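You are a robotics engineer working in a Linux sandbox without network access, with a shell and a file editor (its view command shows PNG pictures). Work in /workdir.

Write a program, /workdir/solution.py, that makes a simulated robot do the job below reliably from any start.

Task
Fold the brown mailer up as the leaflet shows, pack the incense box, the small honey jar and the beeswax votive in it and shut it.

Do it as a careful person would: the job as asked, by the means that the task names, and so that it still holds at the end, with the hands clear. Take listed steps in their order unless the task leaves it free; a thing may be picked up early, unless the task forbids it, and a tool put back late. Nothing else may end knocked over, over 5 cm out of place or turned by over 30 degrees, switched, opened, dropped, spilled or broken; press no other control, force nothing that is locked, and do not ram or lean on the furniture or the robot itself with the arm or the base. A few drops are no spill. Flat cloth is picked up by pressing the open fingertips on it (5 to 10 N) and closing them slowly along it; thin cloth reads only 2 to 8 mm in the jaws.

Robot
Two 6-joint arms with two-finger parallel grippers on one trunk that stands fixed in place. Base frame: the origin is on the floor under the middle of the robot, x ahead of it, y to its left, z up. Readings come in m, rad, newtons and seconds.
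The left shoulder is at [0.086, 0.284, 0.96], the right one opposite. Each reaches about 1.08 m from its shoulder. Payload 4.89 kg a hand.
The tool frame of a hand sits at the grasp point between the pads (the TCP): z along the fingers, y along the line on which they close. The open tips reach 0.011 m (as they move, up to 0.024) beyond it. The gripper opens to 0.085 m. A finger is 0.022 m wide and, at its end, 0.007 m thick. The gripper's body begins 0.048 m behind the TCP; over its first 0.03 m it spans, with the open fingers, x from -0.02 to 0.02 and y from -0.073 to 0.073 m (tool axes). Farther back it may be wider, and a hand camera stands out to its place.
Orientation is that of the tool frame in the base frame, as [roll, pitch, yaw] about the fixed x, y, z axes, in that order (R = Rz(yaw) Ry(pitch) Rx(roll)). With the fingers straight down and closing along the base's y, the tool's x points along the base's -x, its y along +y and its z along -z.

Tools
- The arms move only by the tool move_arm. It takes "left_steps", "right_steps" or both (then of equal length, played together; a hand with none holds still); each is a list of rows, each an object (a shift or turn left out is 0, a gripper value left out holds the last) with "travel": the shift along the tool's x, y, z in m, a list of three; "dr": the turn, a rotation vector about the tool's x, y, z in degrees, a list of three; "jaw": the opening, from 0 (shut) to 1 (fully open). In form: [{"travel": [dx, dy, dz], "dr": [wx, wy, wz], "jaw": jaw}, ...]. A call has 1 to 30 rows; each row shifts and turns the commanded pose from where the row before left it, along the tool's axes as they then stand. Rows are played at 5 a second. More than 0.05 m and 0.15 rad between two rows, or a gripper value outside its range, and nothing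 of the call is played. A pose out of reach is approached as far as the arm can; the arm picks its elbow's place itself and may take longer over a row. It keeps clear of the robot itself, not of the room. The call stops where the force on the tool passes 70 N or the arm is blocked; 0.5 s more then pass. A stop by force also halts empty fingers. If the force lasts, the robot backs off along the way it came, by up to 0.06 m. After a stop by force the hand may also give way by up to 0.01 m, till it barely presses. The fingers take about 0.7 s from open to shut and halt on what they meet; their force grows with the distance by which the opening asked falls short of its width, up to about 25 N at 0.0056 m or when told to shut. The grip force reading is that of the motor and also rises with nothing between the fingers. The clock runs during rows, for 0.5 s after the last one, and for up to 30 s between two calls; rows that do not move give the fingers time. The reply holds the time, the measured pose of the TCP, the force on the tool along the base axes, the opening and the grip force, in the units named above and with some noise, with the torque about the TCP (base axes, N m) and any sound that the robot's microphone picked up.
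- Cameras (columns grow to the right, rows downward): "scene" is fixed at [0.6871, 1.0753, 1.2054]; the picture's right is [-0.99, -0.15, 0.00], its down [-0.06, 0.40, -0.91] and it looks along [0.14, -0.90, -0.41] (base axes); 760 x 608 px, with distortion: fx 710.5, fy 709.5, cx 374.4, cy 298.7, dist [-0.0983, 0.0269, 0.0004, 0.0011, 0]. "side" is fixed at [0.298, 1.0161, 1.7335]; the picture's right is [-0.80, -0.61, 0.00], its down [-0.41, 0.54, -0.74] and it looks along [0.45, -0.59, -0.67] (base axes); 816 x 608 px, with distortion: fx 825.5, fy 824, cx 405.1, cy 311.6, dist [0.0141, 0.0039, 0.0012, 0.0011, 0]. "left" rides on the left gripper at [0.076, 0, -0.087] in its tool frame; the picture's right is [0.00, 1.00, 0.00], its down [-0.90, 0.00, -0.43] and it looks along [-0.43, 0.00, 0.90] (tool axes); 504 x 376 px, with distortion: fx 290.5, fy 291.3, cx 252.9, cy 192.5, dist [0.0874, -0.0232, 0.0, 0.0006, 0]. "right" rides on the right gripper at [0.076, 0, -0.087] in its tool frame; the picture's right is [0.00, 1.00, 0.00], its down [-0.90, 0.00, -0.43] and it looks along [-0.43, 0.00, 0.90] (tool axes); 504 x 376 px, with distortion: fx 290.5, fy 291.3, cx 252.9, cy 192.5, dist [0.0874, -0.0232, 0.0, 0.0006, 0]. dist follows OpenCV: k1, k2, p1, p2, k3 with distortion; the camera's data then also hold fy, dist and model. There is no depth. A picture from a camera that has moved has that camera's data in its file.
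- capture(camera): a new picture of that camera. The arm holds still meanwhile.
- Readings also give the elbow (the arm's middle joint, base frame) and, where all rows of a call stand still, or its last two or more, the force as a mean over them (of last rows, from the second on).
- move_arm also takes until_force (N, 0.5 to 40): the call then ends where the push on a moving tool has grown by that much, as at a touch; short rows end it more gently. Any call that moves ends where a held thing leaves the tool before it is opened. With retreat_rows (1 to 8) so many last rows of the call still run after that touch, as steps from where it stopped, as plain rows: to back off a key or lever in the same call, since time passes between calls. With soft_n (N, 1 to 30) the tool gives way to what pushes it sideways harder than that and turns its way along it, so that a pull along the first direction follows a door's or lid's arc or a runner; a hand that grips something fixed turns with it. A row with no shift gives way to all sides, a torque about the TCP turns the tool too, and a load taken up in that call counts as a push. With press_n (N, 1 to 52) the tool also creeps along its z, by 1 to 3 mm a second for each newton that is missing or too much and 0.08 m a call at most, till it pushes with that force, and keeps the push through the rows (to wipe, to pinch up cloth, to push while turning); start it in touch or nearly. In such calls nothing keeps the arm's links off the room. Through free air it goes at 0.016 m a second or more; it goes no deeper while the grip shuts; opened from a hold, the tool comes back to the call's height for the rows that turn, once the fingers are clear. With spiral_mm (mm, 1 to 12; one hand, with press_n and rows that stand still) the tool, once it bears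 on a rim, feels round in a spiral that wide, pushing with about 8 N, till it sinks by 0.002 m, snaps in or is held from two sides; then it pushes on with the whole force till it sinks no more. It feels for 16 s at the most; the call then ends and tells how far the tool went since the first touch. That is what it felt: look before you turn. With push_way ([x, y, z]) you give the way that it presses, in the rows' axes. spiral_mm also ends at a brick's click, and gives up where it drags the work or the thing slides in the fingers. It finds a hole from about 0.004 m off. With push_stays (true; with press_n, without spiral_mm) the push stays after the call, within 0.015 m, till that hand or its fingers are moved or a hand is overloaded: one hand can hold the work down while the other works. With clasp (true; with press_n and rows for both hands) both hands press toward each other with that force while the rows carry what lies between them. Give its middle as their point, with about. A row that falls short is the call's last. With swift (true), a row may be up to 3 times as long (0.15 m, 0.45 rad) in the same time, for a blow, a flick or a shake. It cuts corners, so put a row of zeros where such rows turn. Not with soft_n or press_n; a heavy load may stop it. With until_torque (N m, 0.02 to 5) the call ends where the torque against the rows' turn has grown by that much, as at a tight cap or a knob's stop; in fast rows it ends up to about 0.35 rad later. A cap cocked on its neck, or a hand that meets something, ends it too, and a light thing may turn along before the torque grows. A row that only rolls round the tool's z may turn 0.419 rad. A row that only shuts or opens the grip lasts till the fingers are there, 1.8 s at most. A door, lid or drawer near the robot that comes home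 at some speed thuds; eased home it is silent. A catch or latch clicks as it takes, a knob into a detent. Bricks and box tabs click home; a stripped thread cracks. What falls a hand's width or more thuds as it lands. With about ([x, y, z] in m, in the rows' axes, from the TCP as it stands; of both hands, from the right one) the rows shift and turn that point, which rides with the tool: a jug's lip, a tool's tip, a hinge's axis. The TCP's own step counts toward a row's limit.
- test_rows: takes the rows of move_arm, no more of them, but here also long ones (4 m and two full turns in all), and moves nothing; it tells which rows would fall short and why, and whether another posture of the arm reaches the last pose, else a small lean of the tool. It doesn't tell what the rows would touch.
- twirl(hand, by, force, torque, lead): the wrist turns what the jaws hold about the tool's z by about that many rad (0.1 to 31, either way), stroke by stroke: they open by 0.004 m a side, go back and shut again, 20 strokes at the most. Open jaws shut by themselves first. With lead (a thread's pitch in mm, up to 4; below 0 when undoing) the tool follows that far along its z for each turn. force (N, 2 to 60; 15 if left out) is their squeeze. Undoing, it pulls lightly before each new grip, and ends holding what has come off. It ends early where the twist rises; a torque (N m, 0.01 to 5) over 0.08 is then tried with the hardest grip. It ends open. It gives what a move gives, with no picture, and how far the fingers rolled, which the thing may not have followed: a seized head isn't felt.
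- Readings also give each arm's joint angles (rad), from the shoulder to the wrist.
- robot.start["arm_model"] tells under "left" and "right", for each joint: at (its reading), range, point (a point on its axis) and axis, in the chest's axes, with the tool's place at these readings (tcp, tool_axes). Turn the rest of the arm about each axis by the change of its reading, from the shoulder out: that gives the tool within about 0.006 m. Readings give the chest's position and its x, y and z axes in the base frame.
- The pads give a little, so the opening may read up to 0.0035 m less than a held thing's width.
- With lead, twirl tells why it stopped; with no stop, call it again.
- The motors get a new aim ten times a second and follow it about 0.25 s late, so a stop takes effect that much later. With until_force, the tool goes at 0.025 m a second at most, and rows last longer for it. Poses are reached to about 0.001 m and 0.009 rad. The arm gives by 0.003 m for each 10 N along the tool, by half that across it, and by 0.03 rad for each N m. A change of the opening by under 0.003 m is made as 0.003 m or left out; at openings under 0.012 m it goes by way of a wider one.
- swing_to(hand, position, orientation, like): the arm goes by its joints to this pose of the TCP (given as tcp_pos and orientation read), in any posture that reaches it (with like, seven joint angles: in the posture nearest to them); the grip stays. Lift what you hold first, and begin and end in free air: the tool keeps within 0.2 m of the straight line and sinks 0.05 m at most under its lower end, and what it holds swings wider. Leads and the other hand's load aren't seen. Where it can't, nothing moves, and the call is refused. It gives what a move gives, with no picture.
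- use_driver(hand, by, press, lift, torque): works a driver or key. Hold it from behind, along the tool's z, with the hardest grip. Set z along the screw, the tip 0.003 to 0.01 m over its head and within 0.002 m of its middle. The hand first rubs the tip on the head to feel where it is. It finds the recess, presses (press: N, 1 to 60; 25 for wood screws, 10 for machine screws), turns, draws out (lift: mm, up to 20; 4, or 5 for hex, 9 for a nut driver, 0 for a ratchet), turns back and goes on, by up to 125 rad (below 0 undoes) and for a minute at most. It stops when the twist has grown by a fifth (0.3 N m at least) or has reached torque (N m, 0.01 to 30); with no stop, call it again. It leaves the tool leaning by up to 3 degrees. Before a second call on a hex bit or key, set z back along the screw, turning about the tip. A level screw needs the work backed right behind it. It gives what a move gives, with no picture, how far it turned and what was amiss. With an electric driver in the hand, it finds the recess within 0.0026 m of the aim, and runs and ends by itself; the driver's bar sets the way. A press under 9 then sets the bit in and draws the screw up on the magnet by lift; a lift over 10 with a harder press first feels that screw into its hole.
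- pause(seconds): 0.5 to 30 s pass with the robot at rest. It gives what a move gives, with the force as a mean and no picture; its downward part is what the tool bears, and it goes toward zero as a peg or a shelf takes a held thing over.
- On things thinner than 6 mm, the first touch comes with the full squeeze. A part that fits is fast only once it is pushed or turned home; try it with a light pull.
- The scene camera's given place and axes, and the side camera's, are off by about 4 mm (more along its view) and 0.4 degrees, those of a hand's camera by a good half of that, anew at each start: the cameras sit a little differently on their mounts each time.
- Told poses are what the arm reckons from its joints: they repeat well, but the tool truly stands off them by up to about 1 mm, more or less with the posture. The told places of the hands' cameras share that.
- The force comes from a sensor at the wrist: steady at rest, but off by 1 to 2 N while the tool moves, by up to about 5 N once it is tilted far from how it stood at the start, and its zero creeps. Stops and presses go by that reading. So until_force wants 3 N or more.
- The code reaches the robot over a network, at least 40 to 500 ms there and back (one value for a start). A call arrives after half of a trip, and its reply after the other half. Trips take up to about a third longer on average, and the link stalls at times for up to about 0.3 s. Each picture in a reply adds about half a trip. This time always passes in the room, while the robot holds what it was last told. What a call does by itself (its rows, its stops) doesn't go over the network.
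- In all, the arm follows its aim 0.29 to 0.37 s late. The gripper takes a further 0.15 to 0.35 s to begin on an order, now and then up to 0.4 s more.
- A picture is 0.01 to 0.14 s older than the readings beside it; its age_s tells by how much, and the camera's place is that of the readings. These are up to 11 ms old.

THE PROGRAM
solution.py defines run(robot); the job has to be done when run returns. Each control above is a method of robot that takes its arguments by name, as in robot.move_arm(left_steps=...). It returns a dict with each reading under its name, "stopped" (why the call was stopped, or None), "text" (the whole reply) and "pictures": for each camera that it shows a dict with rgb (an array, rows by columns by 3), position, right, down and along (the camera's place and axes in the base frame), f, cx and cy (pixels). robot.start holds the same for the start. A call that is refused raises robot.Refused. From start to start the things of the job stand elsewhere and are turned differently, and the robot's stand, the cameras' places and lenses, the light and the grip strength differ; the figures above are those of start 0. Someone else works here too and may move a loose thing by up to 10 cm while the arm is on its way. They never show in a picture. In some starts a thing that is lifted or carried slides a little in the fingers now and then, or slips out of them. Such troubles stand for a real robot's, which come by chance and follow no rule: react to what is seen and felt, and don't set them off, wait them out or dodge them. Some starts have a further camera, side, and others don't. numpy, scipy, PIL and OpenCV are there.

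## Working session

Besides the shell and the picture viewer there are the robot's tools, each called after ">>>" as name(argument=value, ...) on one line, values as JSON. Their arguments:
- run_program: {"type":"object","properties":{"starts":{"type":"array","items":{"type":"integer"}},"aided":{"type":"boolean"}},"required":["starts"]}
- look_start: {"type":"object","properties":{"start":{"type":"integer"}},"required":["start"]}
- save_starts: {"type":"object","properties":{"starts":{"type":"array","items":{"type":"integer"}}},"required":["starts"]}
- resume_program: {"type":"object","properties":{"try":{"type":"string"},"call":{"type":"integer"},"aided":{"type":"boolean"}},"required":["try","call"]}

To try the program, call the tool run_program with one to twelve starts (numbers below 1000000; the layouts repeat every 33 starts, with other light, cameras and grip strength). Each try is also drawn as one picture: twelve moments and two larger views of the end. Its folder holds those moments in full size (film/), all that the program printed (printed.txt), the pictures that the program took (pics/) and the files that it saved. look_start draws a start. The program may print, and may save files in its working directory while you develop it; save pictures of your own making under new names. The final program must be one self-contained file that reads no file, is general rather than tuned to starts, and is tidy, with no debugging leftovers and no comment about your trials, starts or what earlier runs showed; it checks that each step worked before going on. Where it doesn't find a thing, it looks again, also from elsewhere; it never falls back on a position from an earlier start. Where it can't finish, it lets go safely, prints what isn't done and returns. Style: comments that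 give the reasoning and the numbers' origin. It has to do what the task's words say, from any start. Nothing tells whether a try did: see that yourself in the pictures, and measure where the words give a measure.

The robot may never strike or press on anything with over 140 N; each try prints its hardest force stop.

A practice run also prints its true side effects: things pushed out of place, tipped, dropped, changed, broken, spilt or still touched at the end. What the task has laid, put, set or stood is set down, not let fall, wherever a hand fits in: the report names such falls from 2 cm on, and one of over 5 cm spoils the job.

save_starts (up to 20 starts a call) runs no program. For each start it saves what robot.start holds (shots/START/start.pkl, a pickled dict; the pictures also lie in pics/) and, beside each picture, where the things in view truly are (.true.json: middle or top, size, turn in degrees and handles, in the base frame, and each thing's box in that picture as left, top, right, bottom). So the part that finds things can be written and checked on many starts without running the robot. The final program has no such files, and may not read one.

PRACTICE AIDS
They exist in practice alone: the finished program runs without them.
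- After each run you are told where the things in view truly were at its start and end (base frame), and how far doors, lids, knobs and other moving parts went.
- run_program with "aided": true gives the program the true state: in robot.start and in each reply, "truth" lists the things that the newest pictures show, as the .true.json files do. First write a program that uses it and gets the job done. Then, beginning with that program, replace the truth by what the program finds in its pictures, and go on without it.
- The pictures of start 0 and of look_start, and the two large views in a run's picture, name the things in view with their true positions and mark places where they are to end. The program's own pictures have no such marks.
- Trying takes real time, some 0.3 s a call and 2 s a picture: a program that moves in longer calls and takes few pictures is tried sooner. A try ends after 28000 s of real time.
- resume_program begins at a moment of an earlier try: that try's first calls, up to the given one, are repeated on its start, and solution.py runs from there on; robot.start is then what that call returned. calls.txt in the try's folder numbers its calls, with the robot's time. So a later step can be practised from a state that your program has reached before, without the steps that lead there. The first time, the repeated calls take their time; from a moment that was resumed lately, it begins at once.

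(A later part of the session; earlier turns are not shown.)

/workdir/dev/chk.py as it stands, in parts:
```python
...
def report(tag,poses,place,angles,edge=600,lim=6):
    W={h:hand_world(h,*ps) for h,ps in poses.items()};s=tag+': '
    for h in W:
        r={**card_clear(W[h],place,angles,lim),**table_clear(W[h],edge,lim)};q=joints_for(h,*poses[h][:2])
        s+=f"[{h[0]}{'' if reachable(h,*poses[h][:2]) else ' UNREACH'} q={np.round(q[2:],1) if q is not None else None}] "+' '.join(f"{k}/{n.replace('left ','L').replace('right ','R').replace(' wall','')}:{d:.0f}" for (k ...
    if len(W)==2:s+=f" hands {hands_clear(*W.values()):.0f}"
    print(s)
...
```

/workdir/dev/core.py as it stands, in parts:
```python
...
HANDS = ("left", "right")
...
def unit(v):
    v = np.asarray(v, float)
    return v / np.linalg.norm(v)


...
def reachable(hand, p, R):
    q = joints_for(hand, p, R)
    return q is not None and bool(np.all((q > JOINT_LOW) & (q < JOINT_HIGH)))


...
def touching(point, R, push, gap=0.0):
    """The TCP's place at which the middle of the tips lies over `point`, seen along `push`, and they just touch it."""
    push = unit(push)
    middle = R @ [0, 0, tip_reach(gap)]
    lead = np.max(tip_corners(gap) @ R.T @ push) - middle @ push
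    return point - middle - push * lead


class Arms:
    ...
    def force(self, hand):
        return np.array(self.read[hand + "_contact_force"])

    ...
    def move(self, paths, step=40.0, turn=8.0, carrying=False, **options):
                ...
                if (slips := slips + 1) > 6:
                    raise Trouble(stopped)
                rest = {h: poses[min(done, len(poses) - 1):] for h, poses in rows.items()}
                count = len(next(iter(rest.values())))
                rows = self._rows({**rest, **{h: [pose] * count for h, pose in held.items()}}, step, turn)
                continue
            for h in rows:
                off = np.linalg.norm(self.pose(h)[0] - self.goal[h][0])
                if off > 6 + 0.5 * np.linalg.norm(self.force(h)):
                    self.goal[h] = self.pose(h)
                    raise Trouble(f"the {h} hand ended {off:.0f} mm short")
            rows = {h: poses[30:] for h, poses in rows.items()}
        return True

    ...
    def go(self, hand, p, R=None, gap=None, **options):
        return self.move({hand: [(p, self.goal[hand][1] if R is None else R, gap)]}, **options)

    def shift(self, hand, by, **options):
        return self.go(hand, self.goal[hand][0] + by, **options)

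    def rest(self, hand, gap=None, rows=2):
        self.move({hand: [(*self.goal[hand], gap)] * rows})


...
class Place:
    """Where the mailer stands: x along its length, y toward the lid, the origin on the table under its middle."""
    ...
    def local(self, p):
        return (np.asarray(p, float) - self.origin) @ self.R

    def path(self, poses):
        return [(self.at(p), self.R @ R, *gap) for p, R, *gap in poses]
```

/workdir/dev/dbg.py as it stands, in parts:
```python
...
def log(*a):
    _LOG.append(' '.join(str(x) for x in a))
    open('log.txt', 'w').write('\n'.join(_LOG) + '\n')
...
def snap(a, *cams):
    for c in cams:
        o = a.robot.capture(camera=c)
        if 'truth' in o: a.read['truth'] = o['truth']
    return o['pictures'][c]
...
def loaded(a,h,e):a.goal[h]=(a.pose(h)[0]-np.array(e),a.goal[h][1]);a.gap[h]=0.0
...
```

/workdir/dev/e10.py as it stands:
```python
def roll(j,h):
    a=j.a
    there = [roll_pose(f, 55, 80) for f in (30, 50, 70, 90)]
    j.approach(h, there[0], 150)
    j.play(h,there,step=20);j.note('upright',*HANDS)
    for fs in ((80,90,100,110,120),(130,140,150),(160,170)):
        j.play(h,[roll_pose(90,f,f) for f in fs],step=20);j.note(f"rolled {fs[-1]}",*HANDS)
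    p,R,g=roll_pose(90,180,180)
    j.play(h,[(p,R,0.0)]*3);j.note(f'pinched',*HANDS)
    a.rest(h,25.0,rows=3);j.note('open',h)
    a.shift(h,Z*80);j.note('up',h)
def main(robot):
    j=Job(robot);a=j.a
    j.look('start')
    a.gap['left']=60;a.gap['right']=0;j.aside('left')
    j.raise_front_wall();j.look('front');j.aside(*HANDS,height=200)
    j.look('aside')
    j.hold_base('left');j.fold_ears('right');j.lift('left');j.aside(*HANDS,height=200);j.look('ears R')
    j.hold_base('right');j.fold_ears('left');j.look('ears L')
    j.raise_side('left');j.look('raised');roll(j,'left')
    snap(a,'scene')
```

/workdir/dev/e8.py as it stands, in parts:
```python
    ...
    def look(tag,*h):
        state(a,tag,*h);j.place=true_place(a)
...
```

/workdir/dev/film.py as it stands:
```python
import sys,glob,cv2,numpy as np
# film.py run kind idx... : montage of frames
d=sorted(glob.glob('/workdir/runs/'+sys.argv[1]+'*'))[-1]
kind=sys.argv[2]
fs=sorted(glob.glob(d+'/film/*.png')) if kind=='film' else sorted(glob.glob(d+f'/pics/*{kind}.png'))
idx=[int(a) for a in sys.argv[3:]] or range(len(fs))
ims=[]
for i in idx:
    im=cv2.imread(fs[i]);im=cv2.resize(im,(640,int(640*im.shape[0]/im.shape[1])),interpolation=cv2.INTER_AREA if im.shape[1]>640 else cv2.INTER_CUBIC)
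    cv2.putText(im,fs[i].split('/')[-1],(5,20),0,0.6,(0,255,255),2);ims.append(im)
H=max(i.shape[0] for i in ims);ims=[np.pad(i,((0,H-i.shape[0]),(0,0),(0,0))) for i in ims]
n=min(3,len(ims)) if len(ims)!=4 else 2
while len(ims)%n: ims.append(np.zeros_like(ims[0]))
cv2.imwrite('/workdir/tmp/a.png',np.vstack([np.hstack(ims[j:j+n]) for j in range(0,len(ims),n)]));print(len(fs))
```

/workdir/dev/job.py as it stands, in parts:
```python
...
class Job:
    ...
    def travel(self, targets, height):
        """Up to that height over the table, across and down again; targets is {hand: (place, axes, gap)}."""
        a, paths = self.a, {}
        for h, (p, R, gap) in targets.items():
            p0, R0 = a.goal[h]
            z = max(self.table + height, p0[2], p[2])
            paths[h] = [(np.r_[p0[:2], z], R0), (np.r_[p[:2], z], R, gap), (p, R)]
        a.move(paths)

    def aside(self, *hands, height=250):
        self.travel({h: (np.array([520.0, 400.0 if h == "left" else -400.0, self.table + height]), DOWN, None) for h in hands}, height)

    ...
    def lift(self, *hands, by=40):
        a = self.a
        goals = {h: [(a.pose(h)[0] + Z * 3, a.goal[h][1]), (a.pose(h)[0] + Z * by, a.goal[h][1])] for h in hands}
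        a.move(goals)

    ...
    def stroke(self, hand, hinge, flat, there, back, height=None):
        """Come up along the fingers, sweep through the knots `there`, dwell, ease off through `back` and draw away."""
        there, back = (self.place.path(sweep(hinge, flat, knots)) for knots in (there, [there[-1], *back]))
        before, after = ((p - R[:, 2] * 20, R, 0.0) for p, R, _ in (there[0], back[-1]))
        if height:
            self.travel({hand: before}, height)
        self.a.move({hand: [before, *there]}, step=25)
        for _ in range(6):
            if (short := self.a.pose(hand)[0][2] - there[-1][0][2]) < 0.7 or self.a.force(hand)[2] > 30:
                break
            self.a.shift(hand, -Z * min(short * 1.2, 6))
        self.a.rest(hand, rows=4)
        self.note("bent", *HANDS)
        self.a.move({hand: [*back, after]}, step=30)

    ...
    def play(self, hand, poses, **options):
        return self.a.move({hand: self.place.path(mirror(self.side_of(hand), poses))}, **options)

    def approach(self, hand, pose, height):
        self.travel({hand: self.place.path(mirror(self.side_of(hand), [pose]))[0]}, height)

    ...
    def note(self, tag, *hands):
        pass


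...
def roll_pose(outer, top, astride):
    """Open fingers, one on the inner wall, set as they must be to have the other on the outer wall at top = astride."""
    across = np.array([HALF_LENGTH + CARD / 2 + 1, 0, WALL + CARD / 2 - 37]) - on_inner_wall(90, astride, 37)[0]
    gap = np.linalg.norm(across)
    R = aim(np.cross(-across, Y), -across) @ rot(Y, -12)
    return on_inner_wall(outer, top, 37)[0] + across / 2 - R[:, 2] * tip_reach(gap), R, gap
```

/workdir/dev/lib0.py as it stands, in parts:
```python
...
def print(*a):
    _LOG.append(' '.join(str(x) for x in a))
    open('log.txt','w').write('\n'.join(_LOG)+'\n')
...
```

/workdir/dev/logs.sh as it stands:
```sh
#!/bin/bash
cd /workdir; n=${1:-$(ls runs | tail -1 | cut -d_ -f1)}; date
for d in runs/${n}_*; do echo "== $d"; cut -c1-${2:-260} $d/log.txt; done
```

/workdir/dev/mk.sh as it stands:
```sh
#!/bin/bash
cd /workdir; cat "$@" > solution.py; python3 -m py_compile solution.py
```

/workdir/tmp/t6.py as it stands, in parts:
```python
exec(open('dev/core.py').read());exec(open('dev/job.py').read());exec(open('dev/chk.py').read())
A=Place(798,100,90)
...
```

>>> resume_program(try="026_start16", call=48, aided=true)

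```text
start 16: the program ran to its end; ended at 146 s after 16 calls; force stops 0; side effects: gift is still touched; picture: runs/027_start16/film.png
truly, at the start (base frame, m): brown mailer middle [0.842, 0.251, 0.741], turned 88.0 degrees; incense box middle [0.714, -0.174, 0.753], turned -66.0 degrees; brown mailer inside top [0.838, 0.251, 0.743], turned 88.0 degrees; small honey jar middle [0.924, 0.436, 0.759], turned -161.0 degrees; beeswax votive middle [0.735, 0.456, 0.756], turned -122.0 degrees; brown mailer right lid wing middle [0.682, 0.371, 0.741], turned to 0.0 degrees (shut 90.0, open 0.0); brown mailer left lid wing middle [0.674, 0.143, 0.741], turned to 0.0 degrees (shut 90.0, open 0.0); brown mailer right back ear middle [0.766, 0.377, 0.741], turned to 0.0 degrees (shut 90.0, open 0.0); brown mailer left back ear middle [0.756, 0.131, 0.741], turned to 0.0 degrees (shut 90.0, open 0.0); brown mailer tuck flap middle [0.6, 0.26, 0.741], turned to -0.0 degrees (shut 90.0, open 0.0); brown mailer right inner wall middle [0.85, 0.452, 0.741], turned to 0.0 degrees (shut 90.0, open 0.0); brown mailer right wall top middle [0.849, 0.419, 0.741], turned to 0.0 degrees (shut 90.0, open 0.0); brown mailer lid middle [0.678, 0.257, 0.741], turned to -0.0 degrees (shut 90.0, open 0.0); brown mailer left inner wall middle [0.835, 0.05, 0.741], turned to 0.0 degrees (shut 90.0, open 0.0); brown mailer right outer wall middle [0.848, 0.385, 0.741], turned to -0.0 degrees (shut 90.0, open 0.0); brown mailer left wall top middle [0.836, 0.083, 0.741], turned to 0.0 degrees (shut 90.0, open 0.0)
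truly, at the end (base frame, m): brown mailer middle [0.633, 0.097, 0.741], turned -91.0 degrees; incense box middle [0.696, -0.189, 0.753], turned -34.0 degrees; brown mailer inside top [0.637, 0.097, 0.743], turned -91.0 degrees; small honey jar middle [0.924, 0.436, 0.759], turned -161.0 degrees; beeswax votive middle [0.735, 0.456, 0.756], turned -122.0 degrees; brown mailer front wall middle [0.577, 0.098, 0.772], turned to 83.8 degrees (shut 90.0, open 0.0); brown mailer back wall middle [0.685, 0.097, 0.772], turned to 91.8 degrees (shut 90.0, open 0.0); brown mailer left outer wall middle [0.636, 0.231, 0.741], turned to 0.0 degrees (shut 90.0, open 0.0); brown mailer left front ear middle [0.573, 0.22, 0.77], turned to -17.4 degrees (shut 90.0, open 0.0); brown mailer left back ear middle [0.701, 0.214, 0.771], turned to -38.7 degrees (shut 90.0, open 0.0); brown mailer lid middle [0.682, 0.097, 0.853], turned to 0.6 degrees (shut 90.0, open 0.0); brown mailer left lid wing middle [0.684, 0.211, 0.854], turned to 0.0 degrees (shut 90.0, open 0.0); brown mailer left wall top middle [0.636, 0.265, 0.742], turned to 0.6 degrees (shut 90.0, open 0.0); brown mailer left inner wall middle [0.637, 0.299, 0.742], turned to 0.1 degrees (shut 90.0, open 0.0); brown mailer right front ear middle [0.569, -0.023, 0.77], turned to -17.4 degrees (shut 90.0, open 0.0); brown mailer right back ear middle [0.697, -0.022, 0.771], turned to -38.7 degrees (shut 90.0, open 0.0)
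truly, parts that move: brown mailer right lid wing turns from 90 (shut) to 0 (open) degrees: 0 at the start, 0 to 0 on the way, 0 at the end; brown mailer left lid wing turns from 90 (shut) to 0 (open) degrees: 0 at the start, 0 to 0 on the way, 0 at the end; brown mailer right back ear turns from 90 (shut) to 0 (open) degrees: 0 at the start, -78.7 to 0 on the way, -38.7 at the end; brown mailer left back ear turns from 90 (shut) to 0 (open) degrees: 0 at the start, -78.7 to 0.1 on the way, -38.7 at the end; brown mailer tuck flap turns from 90 (shut) to 0 (open) degrees: -0 at the start, -2.2 to 3.2 on the way, -1.4 at the end; brown mailer right inner wall turns from 90 (shut) to 0 (open) degrees: 0 at the start, 0 to 0 on the way, 0 at the end; brown mailer right wall top turns from 90 (shut) to 0 (open) degrees: 0 at the start, 0 to 0.6 on the way, 0.6 at the end; brown mailer lid turns from 90 (shut) to 0 (open) degrees: -0 at the start, -0 to 9.3 on the way, 0.6 at the end
```

```bash
cd /workdir; dev/logs.sh
```

```text
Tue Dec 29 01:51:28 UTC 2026
== runs/027_start16
start #0 t=103.9 box [630, 97, 741] -90 back=92 Lbe=-39 Rbe=-39
bent #9 t=129.6 box [633, 98, 741] -91 back=92 front=152 Lfe=-37 Rbe=-39 Rfe=-37 | l F[-6.3  5.1 25.5] e[-0.4 -0.6 12.4] g0.0 | r F[-1.7  1.5 31.8] e[ 3.4 -0.4 13.3] g0.0
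front #11 t=134.5 box [633, 97, 742] -91 back=92 front=84 Lfe=-17 Rbe=-39 Rfe=-17
aside #12 t=139.0 box [633, 97, 742] -91 back=92 front=84 Lbe=-39 Lfe=-17
lution.py", line 421, in approach
    self.travel({hand: self.place.path(mirror(self.side_of(hand), [pose]))[0]}, height)
    ~~~~~~~~~~~^^^^^^^^^^^^^^^^^^^^^^^^^^^^^^^^^^^^^^^^^^^^^^^^^^^^^^^^^^^^^^^^^^^^^^^^
  File "solution.py", line 724, in _checked_travel
    return _t(self,*args,**kw)
  File "solution.py", line 301, in travel
    a.move(paths)
    ~~~~~~^^^^^^^
  File "solution.py", line 722, in move
    return a.move(paths,**o)
           ~~~~~~^^^^^^^^^^^
  File "solution.py", line 139, in move
    raise Trouble(f"the {h} hand can't reach {np.round(p)} {np.round(R[:, 2], 2)} {joints_for(h, p, R)}")
<run_path>.Trouble: the right hand can't reach [752. -62. 940.] [-0.6  0.2 -0.8] None
```

```bash
cd /workdir; python3 - <<'EOF'
s=open('dev/job.py').read()
s=s.replace('''            z = max(self.table + height, p0[2], p[2])
            paths[h] = [(np.r_[p0[:2], z], R0), (np.r_[p[:2], z], R, gap), (p, R)]''','''            z = self.table + height
            paths[h] = [(np.r_[p0[:2], max(p0[2], z)], R0), (np.r_[p[:2], max(p[2], z)], R, gap), (p, R)]''')
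s=s.replace("self.a.force(hand)[2] > 30","self.a.force(hand)[2] > 45")
s=s.replace("self.a.shift(hand, -Z * min(short * 1.2, 6))","self.a.shift(hand, -Z * min(short + 1, 4))")
open('dev/job.py','w').write(s)
EOF
dev/mk.sh dev/core.py dev/job.py dev/chk.py dev/dbg.py dev/e10.py
```

```text
(no output)
```

>>> resume_program(try="026_start16", call=48, aided=true)

```text
start 16: the program ran to its end; ended at 247 s after 56 calls; force stops 0; side effects: gift is still touched; picture: runs/028_start16/film.png
truly, at the start (base frame, m): brown mailer middle [0.842, 0.251, 0.741], turned 88.0 degrees; incense box middle [0.714, -0.174, 0.753], turned -66.0 degrees; brown mailer inside top [0.838, 0.251, 0.743], turned 88.0 degrees; small honey jar middle [0.924, 0.436, 0.759], turned -161.0 degrees; beeswax votive middle [0.735, 0.456, 0.756], turned -122.0 degrees; brown mailer right lid wing middle [0.682, 0.371, 0.741], turned to 0.0 degrees (shut 90.0, open 0.0); brown mailer left lid wing middle [0.674, 0.143, 0.741], turned to 0.0 degrees (shut 90.0, open 0.0); brown mailer right back ear middle [0.766, 0.377, 0.741], turned to 0.0 degrees (shut 90.0, open 0.0); brown mailer left back ear middle [0.756, 0.131, 0.741], turned to 0.0 degrees (shut 90.0, open 0.0); brown mailer tuck flap middle [0.6, 0.26, 0.741], turned to -0.0 degrees (shut 90.0, open 0.0); brown mailer right inner wall middle [0.85, 0.452, 0.741], turned to 0.0 degrees (shut 90.0, open 0.0); brown mailer right wall top middle [0.849, 0.419, 0.741], turned to 0.0 degrees (shut 90.0, open 0.0); brown mailer lid middle [0.678, 0.257, 0.741], turned to -0.0 degrees (shut 90.0, open 0.0); brown mailer left inner wall middle [0.835, 0.05, 0.741], turned to 0.0 degrees (shut 90.0,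 open 0.0); brown mailer right outer wall middle [0.848, 0.385, 0.741], turned to -0.0 degrees (shut 90.0, open 0.0); brown mailer left wall top middle [0.836, 0.083, 0.741], turned to 0.0 degrees (shut 90.0, open 0.0)
truly, at the end (base frame, m): brown mailer middle [0.634, 0.099, 0.741], turned -92.0 degrees; incense box middle [0.696, -0.189, 0.753], turned -34.0 degrees; brown mailer inside top [0.638, 0.099, 0.743], turned -92.0 degrees; small honey jar middle [0.924, 0.436, 0.759], turned -161.0 degrees; beeswax votive middle [0.735, 0.456, 0.756], turned -122.0 degrees; brown mailer left inner wall middle [0.637, 0.213, 0.811], turned to 45.8 degrees (shut 90.0, open 0.0); brown mailer right front ear middle [0.599, -0.003, 0.772], turned to 82.4 degrees (shut 90.0, open 0.0); brown mailer right back ear middle [0.663, -0.004, 0.773], turned to 84.5 degrees (shut 90.0, open 0.0); brown mailer front wall middle [0.579, 0.101, 0.772], turned to 85.6 degrees (shut 90.0, open 0.0); brown mailer left lid wing middle [0.7, 0.212, 0.853], turned to 0.0 degrees (shut 90.0, open 0.0); brown mailer back wall middle [0.689, 0.097, 0.772], turned to 84.3 degrees (shut 90.0, open 0.0); brown mailer left wall top middle [0.638, 0.24, 0.792], turned to 53.0 degrees (shut 90.0, open 0.0); brown mailer right outer wall middle [0.63, -0.035, 0.742], turned to 0.0 degrees (shut 90.0, open 0.0); brown mailer left front ear middle [0.605, 0.202, 0.772], turned to 83.3 degrees (shut 90.0, open 0.0); brown mailer left back ear middle [0.669, 0.201, 0.773], turned to 82.5 degrees (shut 90.0, open 0.0); brown mailer left outer wall middle [0.637, 0.222, 0.765], turned to 50.8 degrees (shut 90.0, open 0.0)
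truly, parts that move: brown mailer right lid wing turns from 90 (shut) to 0 (open) degrees: 0 at the start, 0 to 0 on the way, 0 at the end; brown mailer left lid wing turns from 90 (shut) to 0 (open) degrees: 0 at the start, 0 to 0 on the way, 0 at the end; brown mailer right back ear turns from 90 (shut) to 0 (open) degrees: 0 at the start, -38.7 to 155.9 on the way, 84.5 at the end; brown mailer left back ear turns from 90 (shut) to 0 (open) degrees: 0 at the start, -38.7 to 152.3 on the way, 82.5 at the end; brown mailer tuck flap turns from 90 (shut) to 0 (open) degrees: -0 at the start, -1.4 to -0 on the way, -1.4 at the end; brown mailer right inner wall turns from 90 (shut) to 0 (open) degrees: 0 at the start, 0 to 0 on the way, 0 at the end; brown mailer right wall top turns from 90 (shut) to 0 (open) degrees: 0 at the start, 0 to 0.6 on the way, 0.6 at the end; brown mailer lid turns from 90 (shut) to 0 (open) degrees: -0 at the start, -0 to 0.6 on the way, 0.5 at the end
```

```bash
cd /workdir; dev/logs.sh
```

```text
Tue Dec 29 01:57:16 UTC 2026
== runs/028_start16
start #0 t=103.9 box [630, 97, 741] -90 back=92 Lbe=-39 Rbe=-39
bent #12 t=130.4 box [634, 99, 741] -91 back=92 front=163 Lfe=-78 Rbe=-39 Rfe=-78 | l F[ 2.7  3.7 26.1] e[ 3.8 -0.7 13.2] g0.0 | r F[-1.   1.4 31.6] e[ 4.  -0.3 13.3] g0.0
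front #14 t=135.4 box [634, 98, 742] -91 back=92 front=92 Lfe=-38 Rbe=-39 Rfe=-38
aside #15 t=139.9 box [634, 98, 742] -91 back=92 front=92 Lbe=-39 Lfe=-38
ear #22 t=159.5 box [634, 98, 741] -91 back=85 front=92 Lbe=-39 Lfe=-38 Rbe=156 Rfe=-38 | l F[-0.3  0.8 19.7] e[1.5 0.2 8.7] g0.0 | r F[-1.8  0.3  3.5] e[ 0.6 -0.3 -0.6] g0.0
ear let go #23 t=162.3 box [634, 98, 741] -91 back=84 front=92 Lbe=-39 Lfe=-38 Rbe=84 Rfe=-38 | r F[-1.6 -1.3  2.1] e[ 0.1 -0.8 -0.2] g0.0
ear #26 t=172.6 box [634, 98, 741] -91 back=84 front=88 Lbe=-39 Lfe=-38 Rbe=84 Rfe=152 | l F[ 0.   0.6 19.5] e[1.6 0.2 8.7] g0.0 | r F[-1.6 -1.5  2.2] e[ 0.5 -0.5 -0.8] g0.0
ear let go #27 t=176.2 box [634, 98, 741] -91 back=84 front=87 Lbe=-39 Lfe=-38 Rbe=84 Rfe=82 | r F[-1.2  0.4  4.2] e[ 0.6  0.2 -1.2] g0.0
ears R #29 t=181.9 box [633, 98, 741] -91 back=84 front=87 Lbe=-39 Lfe=-38
ear #36 t=202.2 box [633, 98, 741] -91 back=83 front=87 Lbe=152 Lfe=-38 Rbe=84 Rfe=82 | l F[-1.1  1.8  1.1] e[-0.3  0.   0.1] g0.0 | r F[-2.2  0.1 22.4] e[ 2.1 -0.   8.5] g0.0
ear let go #37 t=205.0 box [633, 98, 741] -91 back=83 front=87 Lbe=82 Lfe=-38 Rbe=84 Rfe=82 | l F[0.1 0.7 0.5] e[-0.6  0.5 -0.5] g0.0
ear #40 t=215.3 box [633, 98, 741] -91 back=83 front=87 Lbe=82 Lfe=154 Rbe=84 Rfe=82 | l F[0.5 1.1 1.1] e[ 0.1  0.1 -0.4] g0.0 | r F[-2.   0.  22.2] e[ 2.2 -0.   8.5] g0.0
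ear let go #41 t=218.0 box [633, 98, 741] -91 back=83 front=86 Lbe=82 Lfe=83 Rbe=84 Rfe=82 | l F[-0.3  1.3  0.7] e[-0.5  0.5 -1. ] g0.0
ears L #41 t=218.0 box [633, 98, 741] -91 back=83 front=86 Lbe=82 Lfe=83 Rbe=84 Rfe=82
side up #43 t=224.3 box [634, 98, 741] -92 back=83 front=86 Lfe=89 Linner=5 Louter=84 Ltop=6 Rbe=84 Rfe=82 | l F[-0.5  2.4  0.9] e[-0.8 -0.2 -0.1] g0.0 | r F[-1.6  0.  22.1] e[ 2.4 -0.   8.5] g0.0
side over #45 t=227.8 box [634, 98, 741] -92 back=83 front=86 Lbe=90 Lfe=90 Linner=12 Louter=90 Ltop=85 Rbe=84 Rfe=82 | l F[0.4 1.4 2. ] e[-1.   0.3  0.4] g0.0 | r F[-1.7  0.2 22. ] e[ 2.4 -0.   8.5] g0.0
raised #46 t=229.9 box [634, 98, 741] -92 back=83 front=86 Lfe=83 Linner=2 Ltop=44 Rbe=84 Rfe=82
upright #48 t=235.6 box [634, 98, 741] -92 back=83 front=86 Lbe=89 Lfe=89 Linner=3 Louter=87 Ltop=56 Rbe=84 Rfe=82 | l F[-0.6  1.7  1.8] e[-0.9  0.1  0.1] g66.4 | r F[-1.7  0.8 21.9] e[2.4 0.1 8.5] g0.0
rolled 120 #49 t=237.3 box [634, 98, 741] -92 back=84 front=86 Lbe=90 Lfe=90 Linner=29 Louter=90 Ltop=90 Rbe=84 Rfe=82 | l F[-0.8  3.3  3. ] e[-1.   1.   0.4] g44.4 | r F[-1.5  0.  22.3] e[2.4 0.1 8.5] g0.0
   STOP: 239.4 stopped in row 3 (left hand): the held thing left the tool; the commanded pose is now the measured one
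rolled 150 #51 t=240.4 box [634, 98, 741] -92 back=84 front=86 Lbe=90 Lfe=90 Linner=56 Louter=90 Ltop=92 Rbe=84 Rfe=82 | l F[-0.8 -0.3  1.9] e[-0.6 -0.1  0.5] g29.6 | r F[ 2.7 -0.2 21.1] e[ 2.2 -0.   8.6] g0.0
rolled 170 #52 t=242.1 box [634, 98, 741] -92 back=84 front=86 Lbe=89 Lfe=89 Linner=71 Louter=89 Ltop=92 Rbe=84 Rfe=82 | l F[-1.1 -3.5  4.4] e[ 0.2 -1.1  1.8] g20.4 | r F[ 2.6  0.2 21.3] e[ 2.2 -0.   8.6] g0.0
pinched #53 t=243.4 box [634, 99, 741] -92 back=84 front=86 Lbe=89 Lfe=89 Linner=79 Louter=89 Ltop=86 Rbe=84 Rfe=82 | l F[-1.8 -6.4  6.9] e[ 0.  -2.8  3.5] g18.4 | r F[ 2.3  1.2 21. ] e[2.  0.3 8.6] g0.0
open #54 t=246.0 box [634, 99, 741] -92 back=84 front=86 Lbe=89 Lfe=89 Linner=84 Louter=88 Ltop=76 Rbe=84 Rfe=82 | l F[-0.2 -1.  -0.3] e[ 0.3 -2.7  4.1] g25.2
up #55 t=247.2 box [634, 99, 741] -92 back=84 front=86 Lbe=83 Lfe=83 Linner=46 Louter=51 Ltop=53 Rbe=84 Rfe=82 | l F[-0.3  0.3  0.1] e[-0.1 -0.2  0.1] g24.8
```

```bash
cd /workdir; cat > dev/e10.py <<'EOF'
def main(robot):
    j=Job(robot);a=j.a;h='left'
    j.look('start');loaded(a,'right',(2.4,0.1,8.5));a.gap[h]=44
    j.play(h,[roll_pose(90,f,f) for f in (130,140,150,158)],step=20);j.note("rolled",*HANDS)
    for f,up in ((164,2),(169,4),(174,5),(178,5),(180,2),(180,-2)):
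        p,R,g=roll_pose(90,f,f)
        j.play(h,[(p+Z*up,R,g)]*2,step=20);j.note(f"rolled {f} {g:.0f}",h)
    j.play(h,[(p-Z*2,R,0.0)]*3);j.note(f'pinched',h)
    a.rest(h,25.0,rows=3);j.note('open',h)
    a.shift(h,Z*80);j.note('up',h)
    snap(a,'left')
EOF
dev/mk.sh dev/core.py dev/job.py dev/chk.py dev/dbg.py dev/e10.py
```

```text
(no output)
```

>>> resume_program(try="028_start16", call=97, aided=true)

```text
start 16: the program ran to its end; ended at 255 s after 9 calls; force stops 0; side effects: gift is still touched; picture: runs/029_start16/film.png
truly, at the start (base frame, m): brown mailer middle [0.842, 0.251, 0.741], turned 88.0 degrees; incense box middle [0.714, -0.174, 0.753], turned -66.0 degrees; brown mailer inside top [0.838, 0.251, 0.743], turned 88.0 degrees; small honey jar middle [0.924, 0.436, 0.759], turned -161.0 degrees; beeswax votive middle [0.735, 0.456, 0.756], turned -122.0 degrees; brown mailer right lid wing middle [0.682, 0.371, 0.741], turned to 0.0 degrees (shut 90.0, open 0.0); brown mailer left lid wing middle [0.674, 0.143, 0.741], turned to 0.0 degrees (shut 90.0, open 0.0); brown mailer right back ear middle [0.766, 0.377, 0.741], turned to 0.0 degrees (shut 90.0, open 0.0); brown mailer left back ear middle [0.756, 0.131, 0.741], turned to 0.0 degrees (shut 90.0, open 0.0); brown mailer tuck flap middle [0.6, 0.26, 0.741], turned to -0.0 degrees (shut 90.0, open 0.0); brown mailer right inner wall middle [0.85, 0.452, 0.741], turned to 0.0 degrees (shut 90.0, open 0.0); brown mailer right wall top middle [0.849, 0.419, 0.741], turned to 0.0 degrees (shut 90.0, open 0.0); brown mailer lid middle [0.678, 0.257, 0.741], turned to -0.0 degrees (shut 90.0, open 0.0); brown mailer left inner wall middle [0.835,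 0.05, 0.741], turned to 0.0 degrees (shut 90.0, open 0.0); brown mailer right outer wall middle [0.848, 0.385, 0.741], turned to -0.0 degrees (shut 90.0, open 0.0); brown mailer left wall top middle [0.836, 0.083, 0.741], turned to 0.0 degrees (shut 90.0, open 0.0)
truly, at the end (base frame, m): brown mailer middle [0.634, 0.098, 0.741], turned -92.0 degrees; incense box middle [0.696, -0.189, 0.753], turned -34.0 degrees; brown mailer inside top [0.638, 0.098, 0.743], turned -92.0 degrees; small honey jar middle [0.924, 0.436, 0.759], turned -161.0 degrees; beeswax votive middle [0.735, 0.456, 0.756], turned -122.0 degrees; brown mailer left wall top middle [0.637, 0.198, 0.804], turned to 69.4 degrees (shut 90.0, open 0.0); brown mailer left inner wall middle [0.637, 0.194, 0.775], turned to 109.4 degrees (shut 90.0, open 0.0); brown mailer left outer wall middle [0.637, 0.201, 0.772], turned to 89.8 degrees (shut 90.0, open 0.0); brown mailer left front ear middle [0.605, 0.199, 0.772], turned to 89.5 degrees (shut 90.0, open 0.0); brown mailer left back ear middle [0.67, 0.197, 0.773], turned to 89.5 degrees (shut 90.0, open 0.0); brown mailer right front ear middle [0.599, -0.004, 0.772], turned to 82.4 degrees (shut 90.0, open 0.0); brown mailer right back ear middle [0.664, -0.005, 0.773], turned to 84.5 degrees (shut 90.0, open 0.0); brown mailer front wall middle [0.579, 0.099, 0.772], turned to 85.6 degrees (shut 90.0, open 0.0); brown mailer back wall middle [0.69, 0.096, 0.772], turned to 84.0 degrees (shut 90.0, open 0.0); brown mailer left lid wing middle [0.701, 0.21, 0.853], turned to 0.0 degrees (shut 90.0, open 0.0); brown mailer right outer wall middle [0.63, -0.036, 0.742], turned to 0.0 degrees (shut 90.0, open 0.0)
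truly, parts that move: brown mailer right lid wing turns from 90 (shut) to 0 (open) degrees: 0 at the start, 0 to 0 on the way, 0 at the end; brown mailer left lid wing turns from 90 (shut) to 0 (open) degrees: 0 at the start, 0 to 0 on the way, 0 at the end; brown mailer right back ear turns from 90 (shut) to 0 (open) degrees: 0 at the start, -38.7 to 155.9 on the way, 84.5 at the end; brown mailer left back ear turns from 90 (shut) to 0 (open) degrees: 0 at the start, -38.7 to 152.3 on the way, 89.5 at the end; brown mailer tuck flap turns from 90 (shut) to 0 (open) degrees: -0 at the start, -1.4 to -0 on the way, -1.4 at the end; brown mailer right inner wall turns from 90 (shut) to 0 (open) degrees: 0 at the start, 0 to 0 on the way, 0 at the end; brown mailer right wall top turns from 90 (shut) to 0 (open) degrees: 0 at the start, 0 to 0.6 on the way, 0.6 at the end; brown mailer lid turns from 90 (shut) to 0 (open) degrees: -0 at the start, -0 to 0.6 on the way, 0.5 at the end
```

```bash
cd /workdir; dev/logs.sh
```

```text
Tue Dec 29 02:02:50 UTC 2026
== runs/029_start16
start #0 t=237.3 box [634, 98, 741] -92 back=84 front=86 Lbe=90 Lfe=90 Linner=29 Louter=90 Ltop=90 Rbe=84 Rfe=82
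rolled #1 t=238.9 box [634, 98, 741] -92 back=84 front=86 Lbe=90 Lfe=90 Linner=70 Louter=90 Ltop=91 Rbe=84 Rfe=82 | l F[-1.2  3.6  4.9] e[0.2 0.  0.1] g22.0 | r F[-1.  -1.  21.6] e[ 2.5 -0.4  8.5] g0.0
rolled 164 21 #2 t=240.1 box [634, 98, 741] -92 back=84 front=86 Lbe=90 Lfe=90 Linner=70 Louter=90 Ltop=91 Rbe=84 Rfe=82 | l F[ 0.5  0.3 -0.5] e[-0.  -1.1 -1.1] g21.6
rolled 169 18 #3 t=243.0 box [634, 98, 741] -92 back=84 front=86 Lbe=89 Lfe=89 Linner=74 Louter=89 Ltop=90 Rbe=84 Rfe=82 | l F[0.9 2.3 0.4] e[ 0.1 -1.1 -1.5] g19.6
rolled 174 15 #4 t=244.9 box [634, 98, 741] -92 back=84 front=86 Lbe=89 Lfe=89 Linner=88 Louter=89 Ltop=80 Rbe=84 Rfe=82 | l F[ 1.6 -1.7 -3.6] e[-0.1 -1.2 -0.7] g16.8
rolled 178 12 #5 t=247.0 box [634, 98, 741] -92 back=84 front=86 Lbe=89 Lfe=89 Linner=97 Louter=89 Ltop=75 Rbe=84 Rfe=82 | l F[-1.7 -3.4  1. ] e[ 0.2 -1.6  0.1] g14.4
rolled 180 11 #6 t=248.8 box [634, 98, 741] -92 back=84 front=86 Lbe=89 Lfe=89 Linner=99 Louter=89 Ltop=73 Rbe=84 Rfe=82 | l F[-0.1 -1.8  6.4] e[ 0.2 -2.   3.2] g14.0
rolled 180 11 #7 t=249.9 box [634, 98, 741] -92 back=84 front=86 Lbe=89 Lfe=89 Linner=100 Louter=89 Ltop=73 Rbe=84 Rfe=82 | l F[-5.2 -2.2 15.6] e[ 0.2 -1.9  7.1] g14.0
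pinched #8 t=251.7 box [634, 98, 741] -92 back=84 front=86 Lbe=90 Lfe=90 Linner=110 Louter=90 Ltop=70 Rbe=84 Rfe=82 | l F[-3.2  3.3 14.2] e[ 0.2 -0.3  7.1] g9.2
Traceback (most recent call last):
  File "solution.py", line 728, in run
    main(Counted(robot))
    ~~~~^^^^^^^^^^^^^^^^
  File "solution.py", line 739, in main
    a.rest(h,25.0,rows=3);j.note('open',h)
    ~~~~~~^^^^^^^^^^^^^^^
  File "solution.py", line 195, in rest
    self.move({hand: [(*self.goal[hand], gap)] * rows})
    ~~~~~~~~~^^^^^^^^^^^^^^^^^^^^^^^^^^^^^^^^^^^^^^^^^^
  File "solution.py", line 181, in move
    raise Trouble(f"the {h} hand ended {off:.0f} mm short")
<run_path>.Trouble: the left hand ended 7 mm short
```

```bash
cd /workdir; python3 - <<'EOF'
s=open('dev/core.py').read()
s=s.replace("if off > 6 + 0.5 * np.linalg.norm(self.force(h)):","if \"out of reach\" in self.read[\"text\"] or off > 15 + 0.5 * np.linalg.norm(self.force(h)):")
open('dev/core.py','w').write(s)
EOF
cat > dev/e10.py <<'EOF'
def main(robot):
    j=Job(robot);a=j.a;h='left'
    j.look('start');loaded(a,'right',(2.4,0.1,8.5));a.gap[h]=25
    a.shift(h,Z*55);j.note('up',h)
    p,R,g=roll_pose(90,180,180)
    p=touching(np.array([97,0,66.5]),R,-Z)
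    j.play(h,[(p+Z*8,R,0.0)]*4)
    for d in (0,3,6,9,12,15):
        j.play(h,[(p-Z*d,R,0.0)]*2);j.note(f'press {d}',h)
    a.shift(h,Z*80);j.note('up',h)
    snap(a,'left')
EOF
dev/mk.sh dev/core.py dev/job.py dev/chk.py dev/dbg.py dev/e10.py
```

```text
(no output)
```

>>> resume_program(try="029_start16", call=106, aided=true)

```text
start 16: the program ran to its end; ended at 266 s after 10 calls; force stops 0; side effects: gift is still touched; picture: runs/030_start16/film.png
truly, at the start (base frame, m): brown mailer middle [0.842, 0.251, 0.741], turned 88.0 degrees; incense box middle [0.714, -0.174, 0.753], turned -66.0 degrees; brown mailer inside top [0.838, 0.251, 0.743], turned 88.0 degrees; small honey jar middle [0.924, 0.436, 0.759], turned -161.0 degrees; beeswax votive middle [0.735, 0.456, 0.756], turned -122.0 degrees; brown mailer right lid wing middle [0.682, 0.371, 0.741], turned to 0.0 degrees (shut 90.0, open 0.0); brown mailer left lid wing middle [0.674, 0.143, 0.741], turned to 0.0 degrees (shut 90.0, open 0.0); brown mailer right back ear middle [0.766, 0.377, 0.741], turned to 0.0 degrees (shut 90.0, open 0.0); brown mailer left back ear middle [0.756, 0.131, 0.741], turned to 0.0 degrees (shut 90.0, open 0.0); brown mailer tuck flap middle [0.6, 0.26, 0.741], turned to -0.0 degrees (shut 90.0, open 0.0); brown mailer right inner wall middle [0.85, 0.452, 0.741], turned to 0.0 degrees (shut 90.0, open 0.0); brown mailer right wall top middle [0.849, 0.419, 0.741], turned to 0.0 degrees (shut 90.0, open 0.0); brown mailer lid middle [0.678, 0.257, 0.741], turned to -0.0 degrees (shut 90.0, open 0.0); brown mailer left inner wall middle [0.835, 0.05, 0.741], turned to 0.0 degrees (shut 90.0, open 0.0); brown mailer right outer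 wall middle [0.848, 0.385, 0.741], turned to -0.0 degrees (shut 90.0, open 0.0); brown mailer left wall top middle [0.836, 0.083, 0.741], turned to 0.0 degrees (shut 90.0, open 0.0)
truly, at the end (base frame, m): brown mailer middle [0.634, 0.098, 0.741], turned -92.0 degrees; incense box middle [0.696, -0.189, 0.753], turned -34.0 degrees; brown mailer inside top [0.638, 0.098, 0.743], turned -92.0 degrees; small honey jar middle [0.924, 0.436, 0.759], turned -161.0 degrees; beeswax votive middle [0.735, 0.456, 0.756], turned -122.0 degrees; brown mailer right front ear middle [0.599, -0.004, 0.772], turned to 82.4 degrees (shut 90.0, open 0.0); brown mailer right back ear middle [0.664, -0.005, 0.773], turned to 84.5 degrees (shut 90.0, open 0.0); brown mailer front wall middle [0.579, 0.099, 0.772], turned to 85.6 degrees (shut 90.0, open 0.0); brown mailer back wall middle [0.69, 0.096, 0.772], turned to 84.0 degrees (shut 90.0, open 0.0); brown mailer left lid wing middle [0.701, 0.21, 0.853], turned to 0.0 degrees (shut 90.0, open 0.0); brown mailer left wall top middle [0.637, 0.198, 0.804], turned to 69.4 degrees (shut 90.0, open 0.0); brown mailer right outer wall middle [0.63, -0.036, 0.742], turned to 0.0 degrees (shut 90.0, open 0.0); brown mailer left inner wall middle [0.637, 0.194, 0.775], turned to 109.2 degrees (shut 90.0, open 0.0); brown mailer left outer wall middle [0.637, 0.201, 0.772], turned to 89.8 degrees (shut 90.0, open 0.0); brown mailer lid middle [0.698, 0.096, 0.853], turned to 0.5 degrees (shut 90.0, open 0.0); brown mailer left front ear middle [0.605, 0.199, 0.772], turned to 89.5 degrees (shut 90.0, open 0.0)
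truly, parts that move: brown mailer right lid wing turns from 90 (shut) to 0 (open) degrees: 0 at the start, 0 to 0 on the way, 0 at the end; brown mailer left lid wing turns from 90 (shut) to 0 (open) degrees: 0 at the start, 0 to 0 on the way, 0 at the end; brown mailer right back ear turns from 90 (shut) to 0 (open) degrees: 0 at the start, 0 to 84.5 on the way, 84.5 at the end; brown mailer left back ear turns from 90 (shut) to 0 (open) degrees: 0 at the start, 0 to 90 on the way, 89.5 at the end; brown mailer tuck flap turns from 90 (shut) to 0 (open) degrees: -0 at the start, -0 to -0 on the way, -0 at the end; brown mailer right inner wall turns from 90 (shut) to 0 (open) degrees: 0 at the start, 0 to 0 on the way, 0 at the end; brown mailer right wall top turns from 90 (shut) to 0 (open) degrees: 0 at the start, 0 to 0 on the way, 0 at the end; brown mailer lid turns from 90 (shut) to 0 (open) degrees: -0 at the start, -0 to 0.5 on the way, 0.5 at the end
```

```bash
cd /workdir; dev/logs.sh; python3 dev/film.py 030 left
```

```text
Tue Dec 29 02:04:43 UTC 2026
== runs/030_start16
start #0 t=255.2 box [634, 98, 741] -92 back=84 front=86 Lbe=90 Lfe=90 Linner=109 Louter=90 Ltop=69 Rbe=84 Rfe=82
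up #1 t=256.3 box [634, 98, 741] -92 back=84 front=86 Lbe=90 Lfe=90 Linner=109 Louter=90 Ltop=69 Rbe=84 Rfe=82 | l F[0.  0.5 0.1] e[-0.8 -1.3 -7.7] g25.2
press 0 #3 t=259.0 box [634, 98, 741] -92 back=84 front=86 Lbe=90 Lfe=90 Linner=109 Louter=90 Ltop=69 Rbe=84 Rfe=82 | l F[-1.  -1.4 13.8] e[ 0.2 -2.3 -1.4] g0.0
press 3 #4 t=260.2 box [634, 98, 741] -92 back=84 front=86 Lbe=90 Lfe=90 Linner=109 Louter=90 Ltop=70 Rbe=84 Rfe=82 | l F[-1.8 -0.7 18.9] e[ 0.2 -2.4  1.3] g0.0
press 6 #5 t=261.3 box [634, 98, 741] -92 back=84 front=86 Lbe=90 Lfe=90 Linner=109 Louter=90 Ltop=70 Rbe=84 Rfe=82 | l F[-2.9 -0.4 25.4] e[ 0.2 -2.5  4.1] g0.0
press 9 #6 t=262.5 box [634, 98, 741] -92 back=84 front=86 Lbe=90 Lfe=90 Linner=109 Louter=90 Ltop=70 Rbe=84 Rfe=82 | l F[-4.5  0.2 32.2] e[ 0.1 -2.4  6.8] g0.0
press 12 #7 t=263.6 box [634, 98, 741] -92 back=84 front=86 Lbe=90 Lfe=90 Linner=109 Louter=90 Ltop=70 Rbe=84 Rfe=82 | l F[-5.4  0.5 36.7] e[ 0.1 -2.4  9.7] g0.0
press 15 #8 t=264.8 box [634, 98, 741] -92 back=84 front=86 Lbe=90 Lfe=90 Linner=109 Louter=90 Ltop=70 Rbe=84 Rfe=82 | l F[-6.8  1.  43.3] e[ 0.1 -2.5 12.6] g0.0
up #9 t=265.9 box [634, 98, 741] -92 back=84 front=86 Lfe=90 Linner=109 Louter=90 Ltop=69 Rbe=84 Rfe=82 | l F[-0.5  1.3  0.6] e[-0.6 -1.6 -7.7] g0.0
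1
```

View /workdir/tmp/a.png

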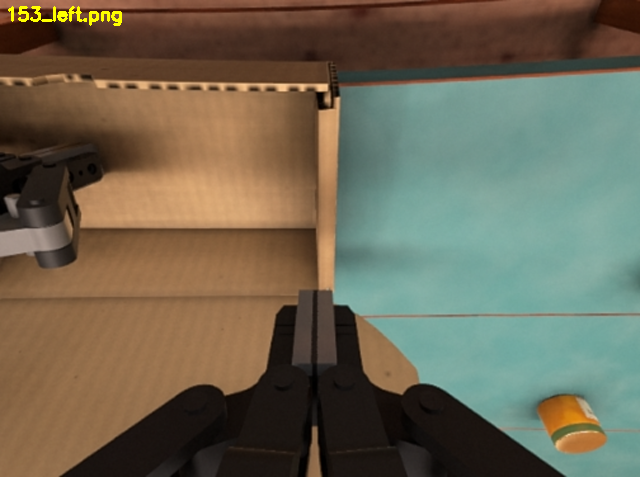

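```bash
cd /workdir; cat > dev/e10.py <<'EOF'
def campose(P,eye,target,up):
    # tool pose such that the hand camera at eye looks at target
    d=unit(np.array(target,float)-eye);al=np.array([-0.43,0,0.903]);dn=np.array([-0.903,0,-0.43])
    r=unit(np.cross(d,up));C=np.column_stack([r,np.cross(d,r),d]);T=np.column_stack([Y,dn,al])
    R=C@np.linalg.inv(T);U,_,V=np.linalg.svd(R);R=U@V
    return P.path([(np.array(eye,float)-R@[76,0,-87],R)])[0]
def main(robot):
    j=Job(robot);a=j.a;h='left'
    j.look('start');loaded(a,'right',(2.4,0.1,8.5));a.gap[h]=0
    a.goal[h]=(a.goal[h][0]+[0,0,0],a.goal[h][1])
    j.lift('right',by=120);log(a.read['text']);j.aside('right',height=200)
    P=j.place
    p,R=campose(P,[10,-20,150],[-80,0,0],-X);log(P.local(p),P.R.T@R);a.go(h,p+Z*30,R,85);snap(a,'left')
    j.aside('left',height=200)
    p,R=campose(P,[140,-20,140],[140,0,0],-Y);log(P.local(p),P.R.T@R);j.travel({'right':(p,R,85)},120);snap(a,'right')
EOF
dev/mk.sh dev/core.py dev/job.py dev/chk.py dev/dbg.py dev/e10.py; python3 - <<'EOF'
exec(open('/workdir/solution.py').read())
P=Place(634,98,-92)
for h,args in (('left',([10,-20,150],[-80,0,0],-X)),('left',([-20,-40,160],[-85,0,0],-Y)),('right',([140,-20,140],[140,0,0],-Y))):
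    p,R=campose(P,*args);print(P.local(p),(P.R.T@R)[:,2],reachable(h,p,R))
    report('',{h:(p,R,85)},P,{'back wall':84,'front wall':86,'left outer wall':90,'left wall top':70,'left inner wall':110,**{f'{s} {b} ear':85 for s in('left','right') for b in('front','back')}},lim=15)
EOF
```

```text
[-20.   -5.3  39.4] [-0.8  0.1 -0.6] True
: [l q=[ 1.3  1.7  2.4 -0.7]] f+/back:4 f+/lid:10 f-/front:-8 knuckle/front:-23 knuckle/back:-8 knuckle/lid:-7 body/Rfront ear:14 block/Rfront ear:-7 block/Rback ear:5 
[-58.1  15.5  66.1] [-0.4 -0.2 -0.9] True
: [l q=[1.4 1.8 1.9 0.4]] f+/Lback ear:14 f+/Louter:7 f+/Lwall top:6 f+/Linner:7 knuckle/lid:12 body/lid:-10 body/tuck flap:-17 block/lid:-6 block/tuck flap:-4 arm/tuck flap:9 
[140.   26.6  34.3] [ 0.  -0.3 -1. ] True
: [r q=[1.3 1.8 1.5 0.4]] f+/back:12 f+/lid:13 f+/Rback ear:2 f+/Rlid wing:15 knuckle/back:2 knuckle/lid:-1 knuckle/Rback ear:4 knuckle/Rlid wing:-8 body/lid:9 body/tuck flap:14 body/Rlid wing:-22 
```

```bash
cd /workdir; cat > dev/e10.py <<'EOF'
def main(robot):
    j=Job(robot);a=j.a;h='left'
    j.look('start');loaded(a,'right',(2.4,0.1,8.5));a.gap[h]=0
    j.lift('right',by=120);log(a.read['text']);j.aside('right',height=200)
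    p,R,g=roll_pose(90,180,180)
    j.approach(h,(np.array([10,0,50]),R,0.0),110);snap(a,'left')
    j.aside('left',height=200)
    j.approach('right',(np.array([165,-25,55]),R,0.0),110);snap(a,'right')
EOF
dev/mk.sh dev/core.py dev/job.py dev/chk.py dev/dbg.py dev/e10.py
```

```text
(no output)
```

>>> resume_program(try="030_start16", call=115, aided=true)

```text
start 16: the program ran to its end; ended at 281 s after 7 calls; force stops 0; side effects: none; picture: runs/031_start16/film.png
truly, at the start (base frame, m): brown mailer middle [0.842, 0.251, 0.741], turned 88.0 degrees; incense box middle [0.714, -0.174, 0.753], turned -66.0 degrees; brown mailer inside top [0.838, 0.251, 0.743], turned 88.0 degrees; small honey jar middle [0.924, 0.436, 0.759], turned -161.0 degrees; beeswax votive middle [0.735, 0.456, 0.756], turned -122.0 degrees; brown mailer right lid wing middle [0.682, 0.371, 0.741], turned to 0.0 degrees (shut 90.0, open 0.0); brown mailer left lid wing middle [0.674, 0.143, 0.741], turned to 0.0 degrees (shut 90.0, open 0.0); brown mailer right back ear middle [0.766, 0.377, 0.741], turned to 0.0 degrees (shut 90.0, open 0.0); brown mailer left back ear middle [0.756, 0.131, 0.741], turned to 0.0 degrees (shut 90.0, open 0.0); brown mailer tuck flap middle [0.6, 0.26, 0.741], turned to -0.0 degrees (shut 90.0, open 0.0); brown mailer right inner wall middle [0.85, 0.452, 0.741], turned to 0.0 degrees (shut 90.0, open 0.0); brown mailer right wall top middle [0.849, 0.419, 0.741], turned to 0.0 degrees (shut 90.0, open 0.0); brown mailer lid middle [0.678, 0.257, 0.741], turned to -0.0 degrees (shut 90.0, open 0.0); brown mailer left inner wall middle [0.835, 0.05, 0.741], turned to 0.0 degrees (shut 90.0, open 0.0); brown mailer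 right outer wall middle [0.848, 0.385, 0.741], turned to -0.0 degrees (shut 90.0, open 0.0); brown mailer left wall top middle [0.836, 0.083, 0.741], turned to 0.0 degrees (shut 90.0, open 0.0)
truly, at the end (base frame, m): brown mailer middle [0.634, 0.098, 0.741], turned -92.0 degrees; incense box middle [0.696, -0.189, 0.753], turned -34.0 degrees; brown mailer inside top [0.638, 0.097, 0.743], turned -92.0 degrees; small honey jar middle [0.924, 0.436, 0.759], turned -161.0 degrees; beeswax votive middle [0.735, 0.456, 0.756], turned -122.0 degrees; brown mailer right wall top middle [0.629, -0.07, 0.742], turned to 0.6 degrees (shut 90.0, open 0.0); brown mailer right front ear middle [0.599, -0.004, 0.772], turned to 82.4 degrees (shut 90.0, open 0.0); brown mailer right outer wall middle [0.63, -0.036, 0.742], turned to 0.0 degrees (shut 90.0, open 0.0); brown mailer right inner wall middle [0.628, -0.103, 0.742], turned to 0.0 degrees (shut 90.0, open 0.0); brown mailer right back ear middle [0.664, -0.005, 0.773], turned to 84.5 degrees (shut 90.0, open 0.0); brown mailer right lid wing middle [0.695, -0.019, 0.853], turned to 0.0 degrees (shut 90.0, open 0.0); brown mailer front wall middle [0.579, 0.099, 0.772], turned to 85.6 degrees (shut 90.0, open 0.0); brown mailer back wall middle [0.69, 0.096, 0.772], turned to 84.0 degrees (shut 90.0, open 0.0); brown mailer lid middle [0.698, 0.096, 0.853], turned to 0.5 degrees (shut 90.0, open 0.0); brown mailer tuck flap middle [0.706, 0.095, 0.93], turned to -1.3 degrees (shut 90.0, open 0.0); brown mailer left inner wall middle [0.637, 0.194, 0.775], turned to 109.2 degrees (shut 90.0, open 0.0)
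truly, parts that move: brown mailer right lid wing turns from 90 (shut) to 0 (open) degrees: 0 at the start, 0 to 0 on the way, 0 at the end; brown mailer left lid wing turns from 90 (shut) to 0 (open) degrees: 0 at the start, 0 to 0 on the way, 0 at the end; brown mailer right back ear turns from 90 (shut) to 0 (open) degrees: 0 at the start, 0 to 84.5 on the way, 84.5 at the end; brown mailer left back ear turns from 90 (shut) to 0 (open) degrees: 0 at the start, 0 to 89.5 on the way, 89.5 at the end; brown mailer tuck flap turns from 90 (shut) to 0 (open) degrees: -0 at the start, -1.3 to -0 on the way, -1.3 at the end; brown mailer right inner wall turns from 90 (shut) to 0 (open) degrees: 0 at the start, 0 to 0 on the way, 0 at the end; brown mailer right wall top turns from 90 (shut) to 0 (open) degrees: 0 at the start, 0 to 0.6 on the way, 0.6 at the end; brown mailer lid turns from 90 (shut) to 0 (open) degrees: -0 at the start, -0 to 0.5 on the way, 0.5 at the end
```

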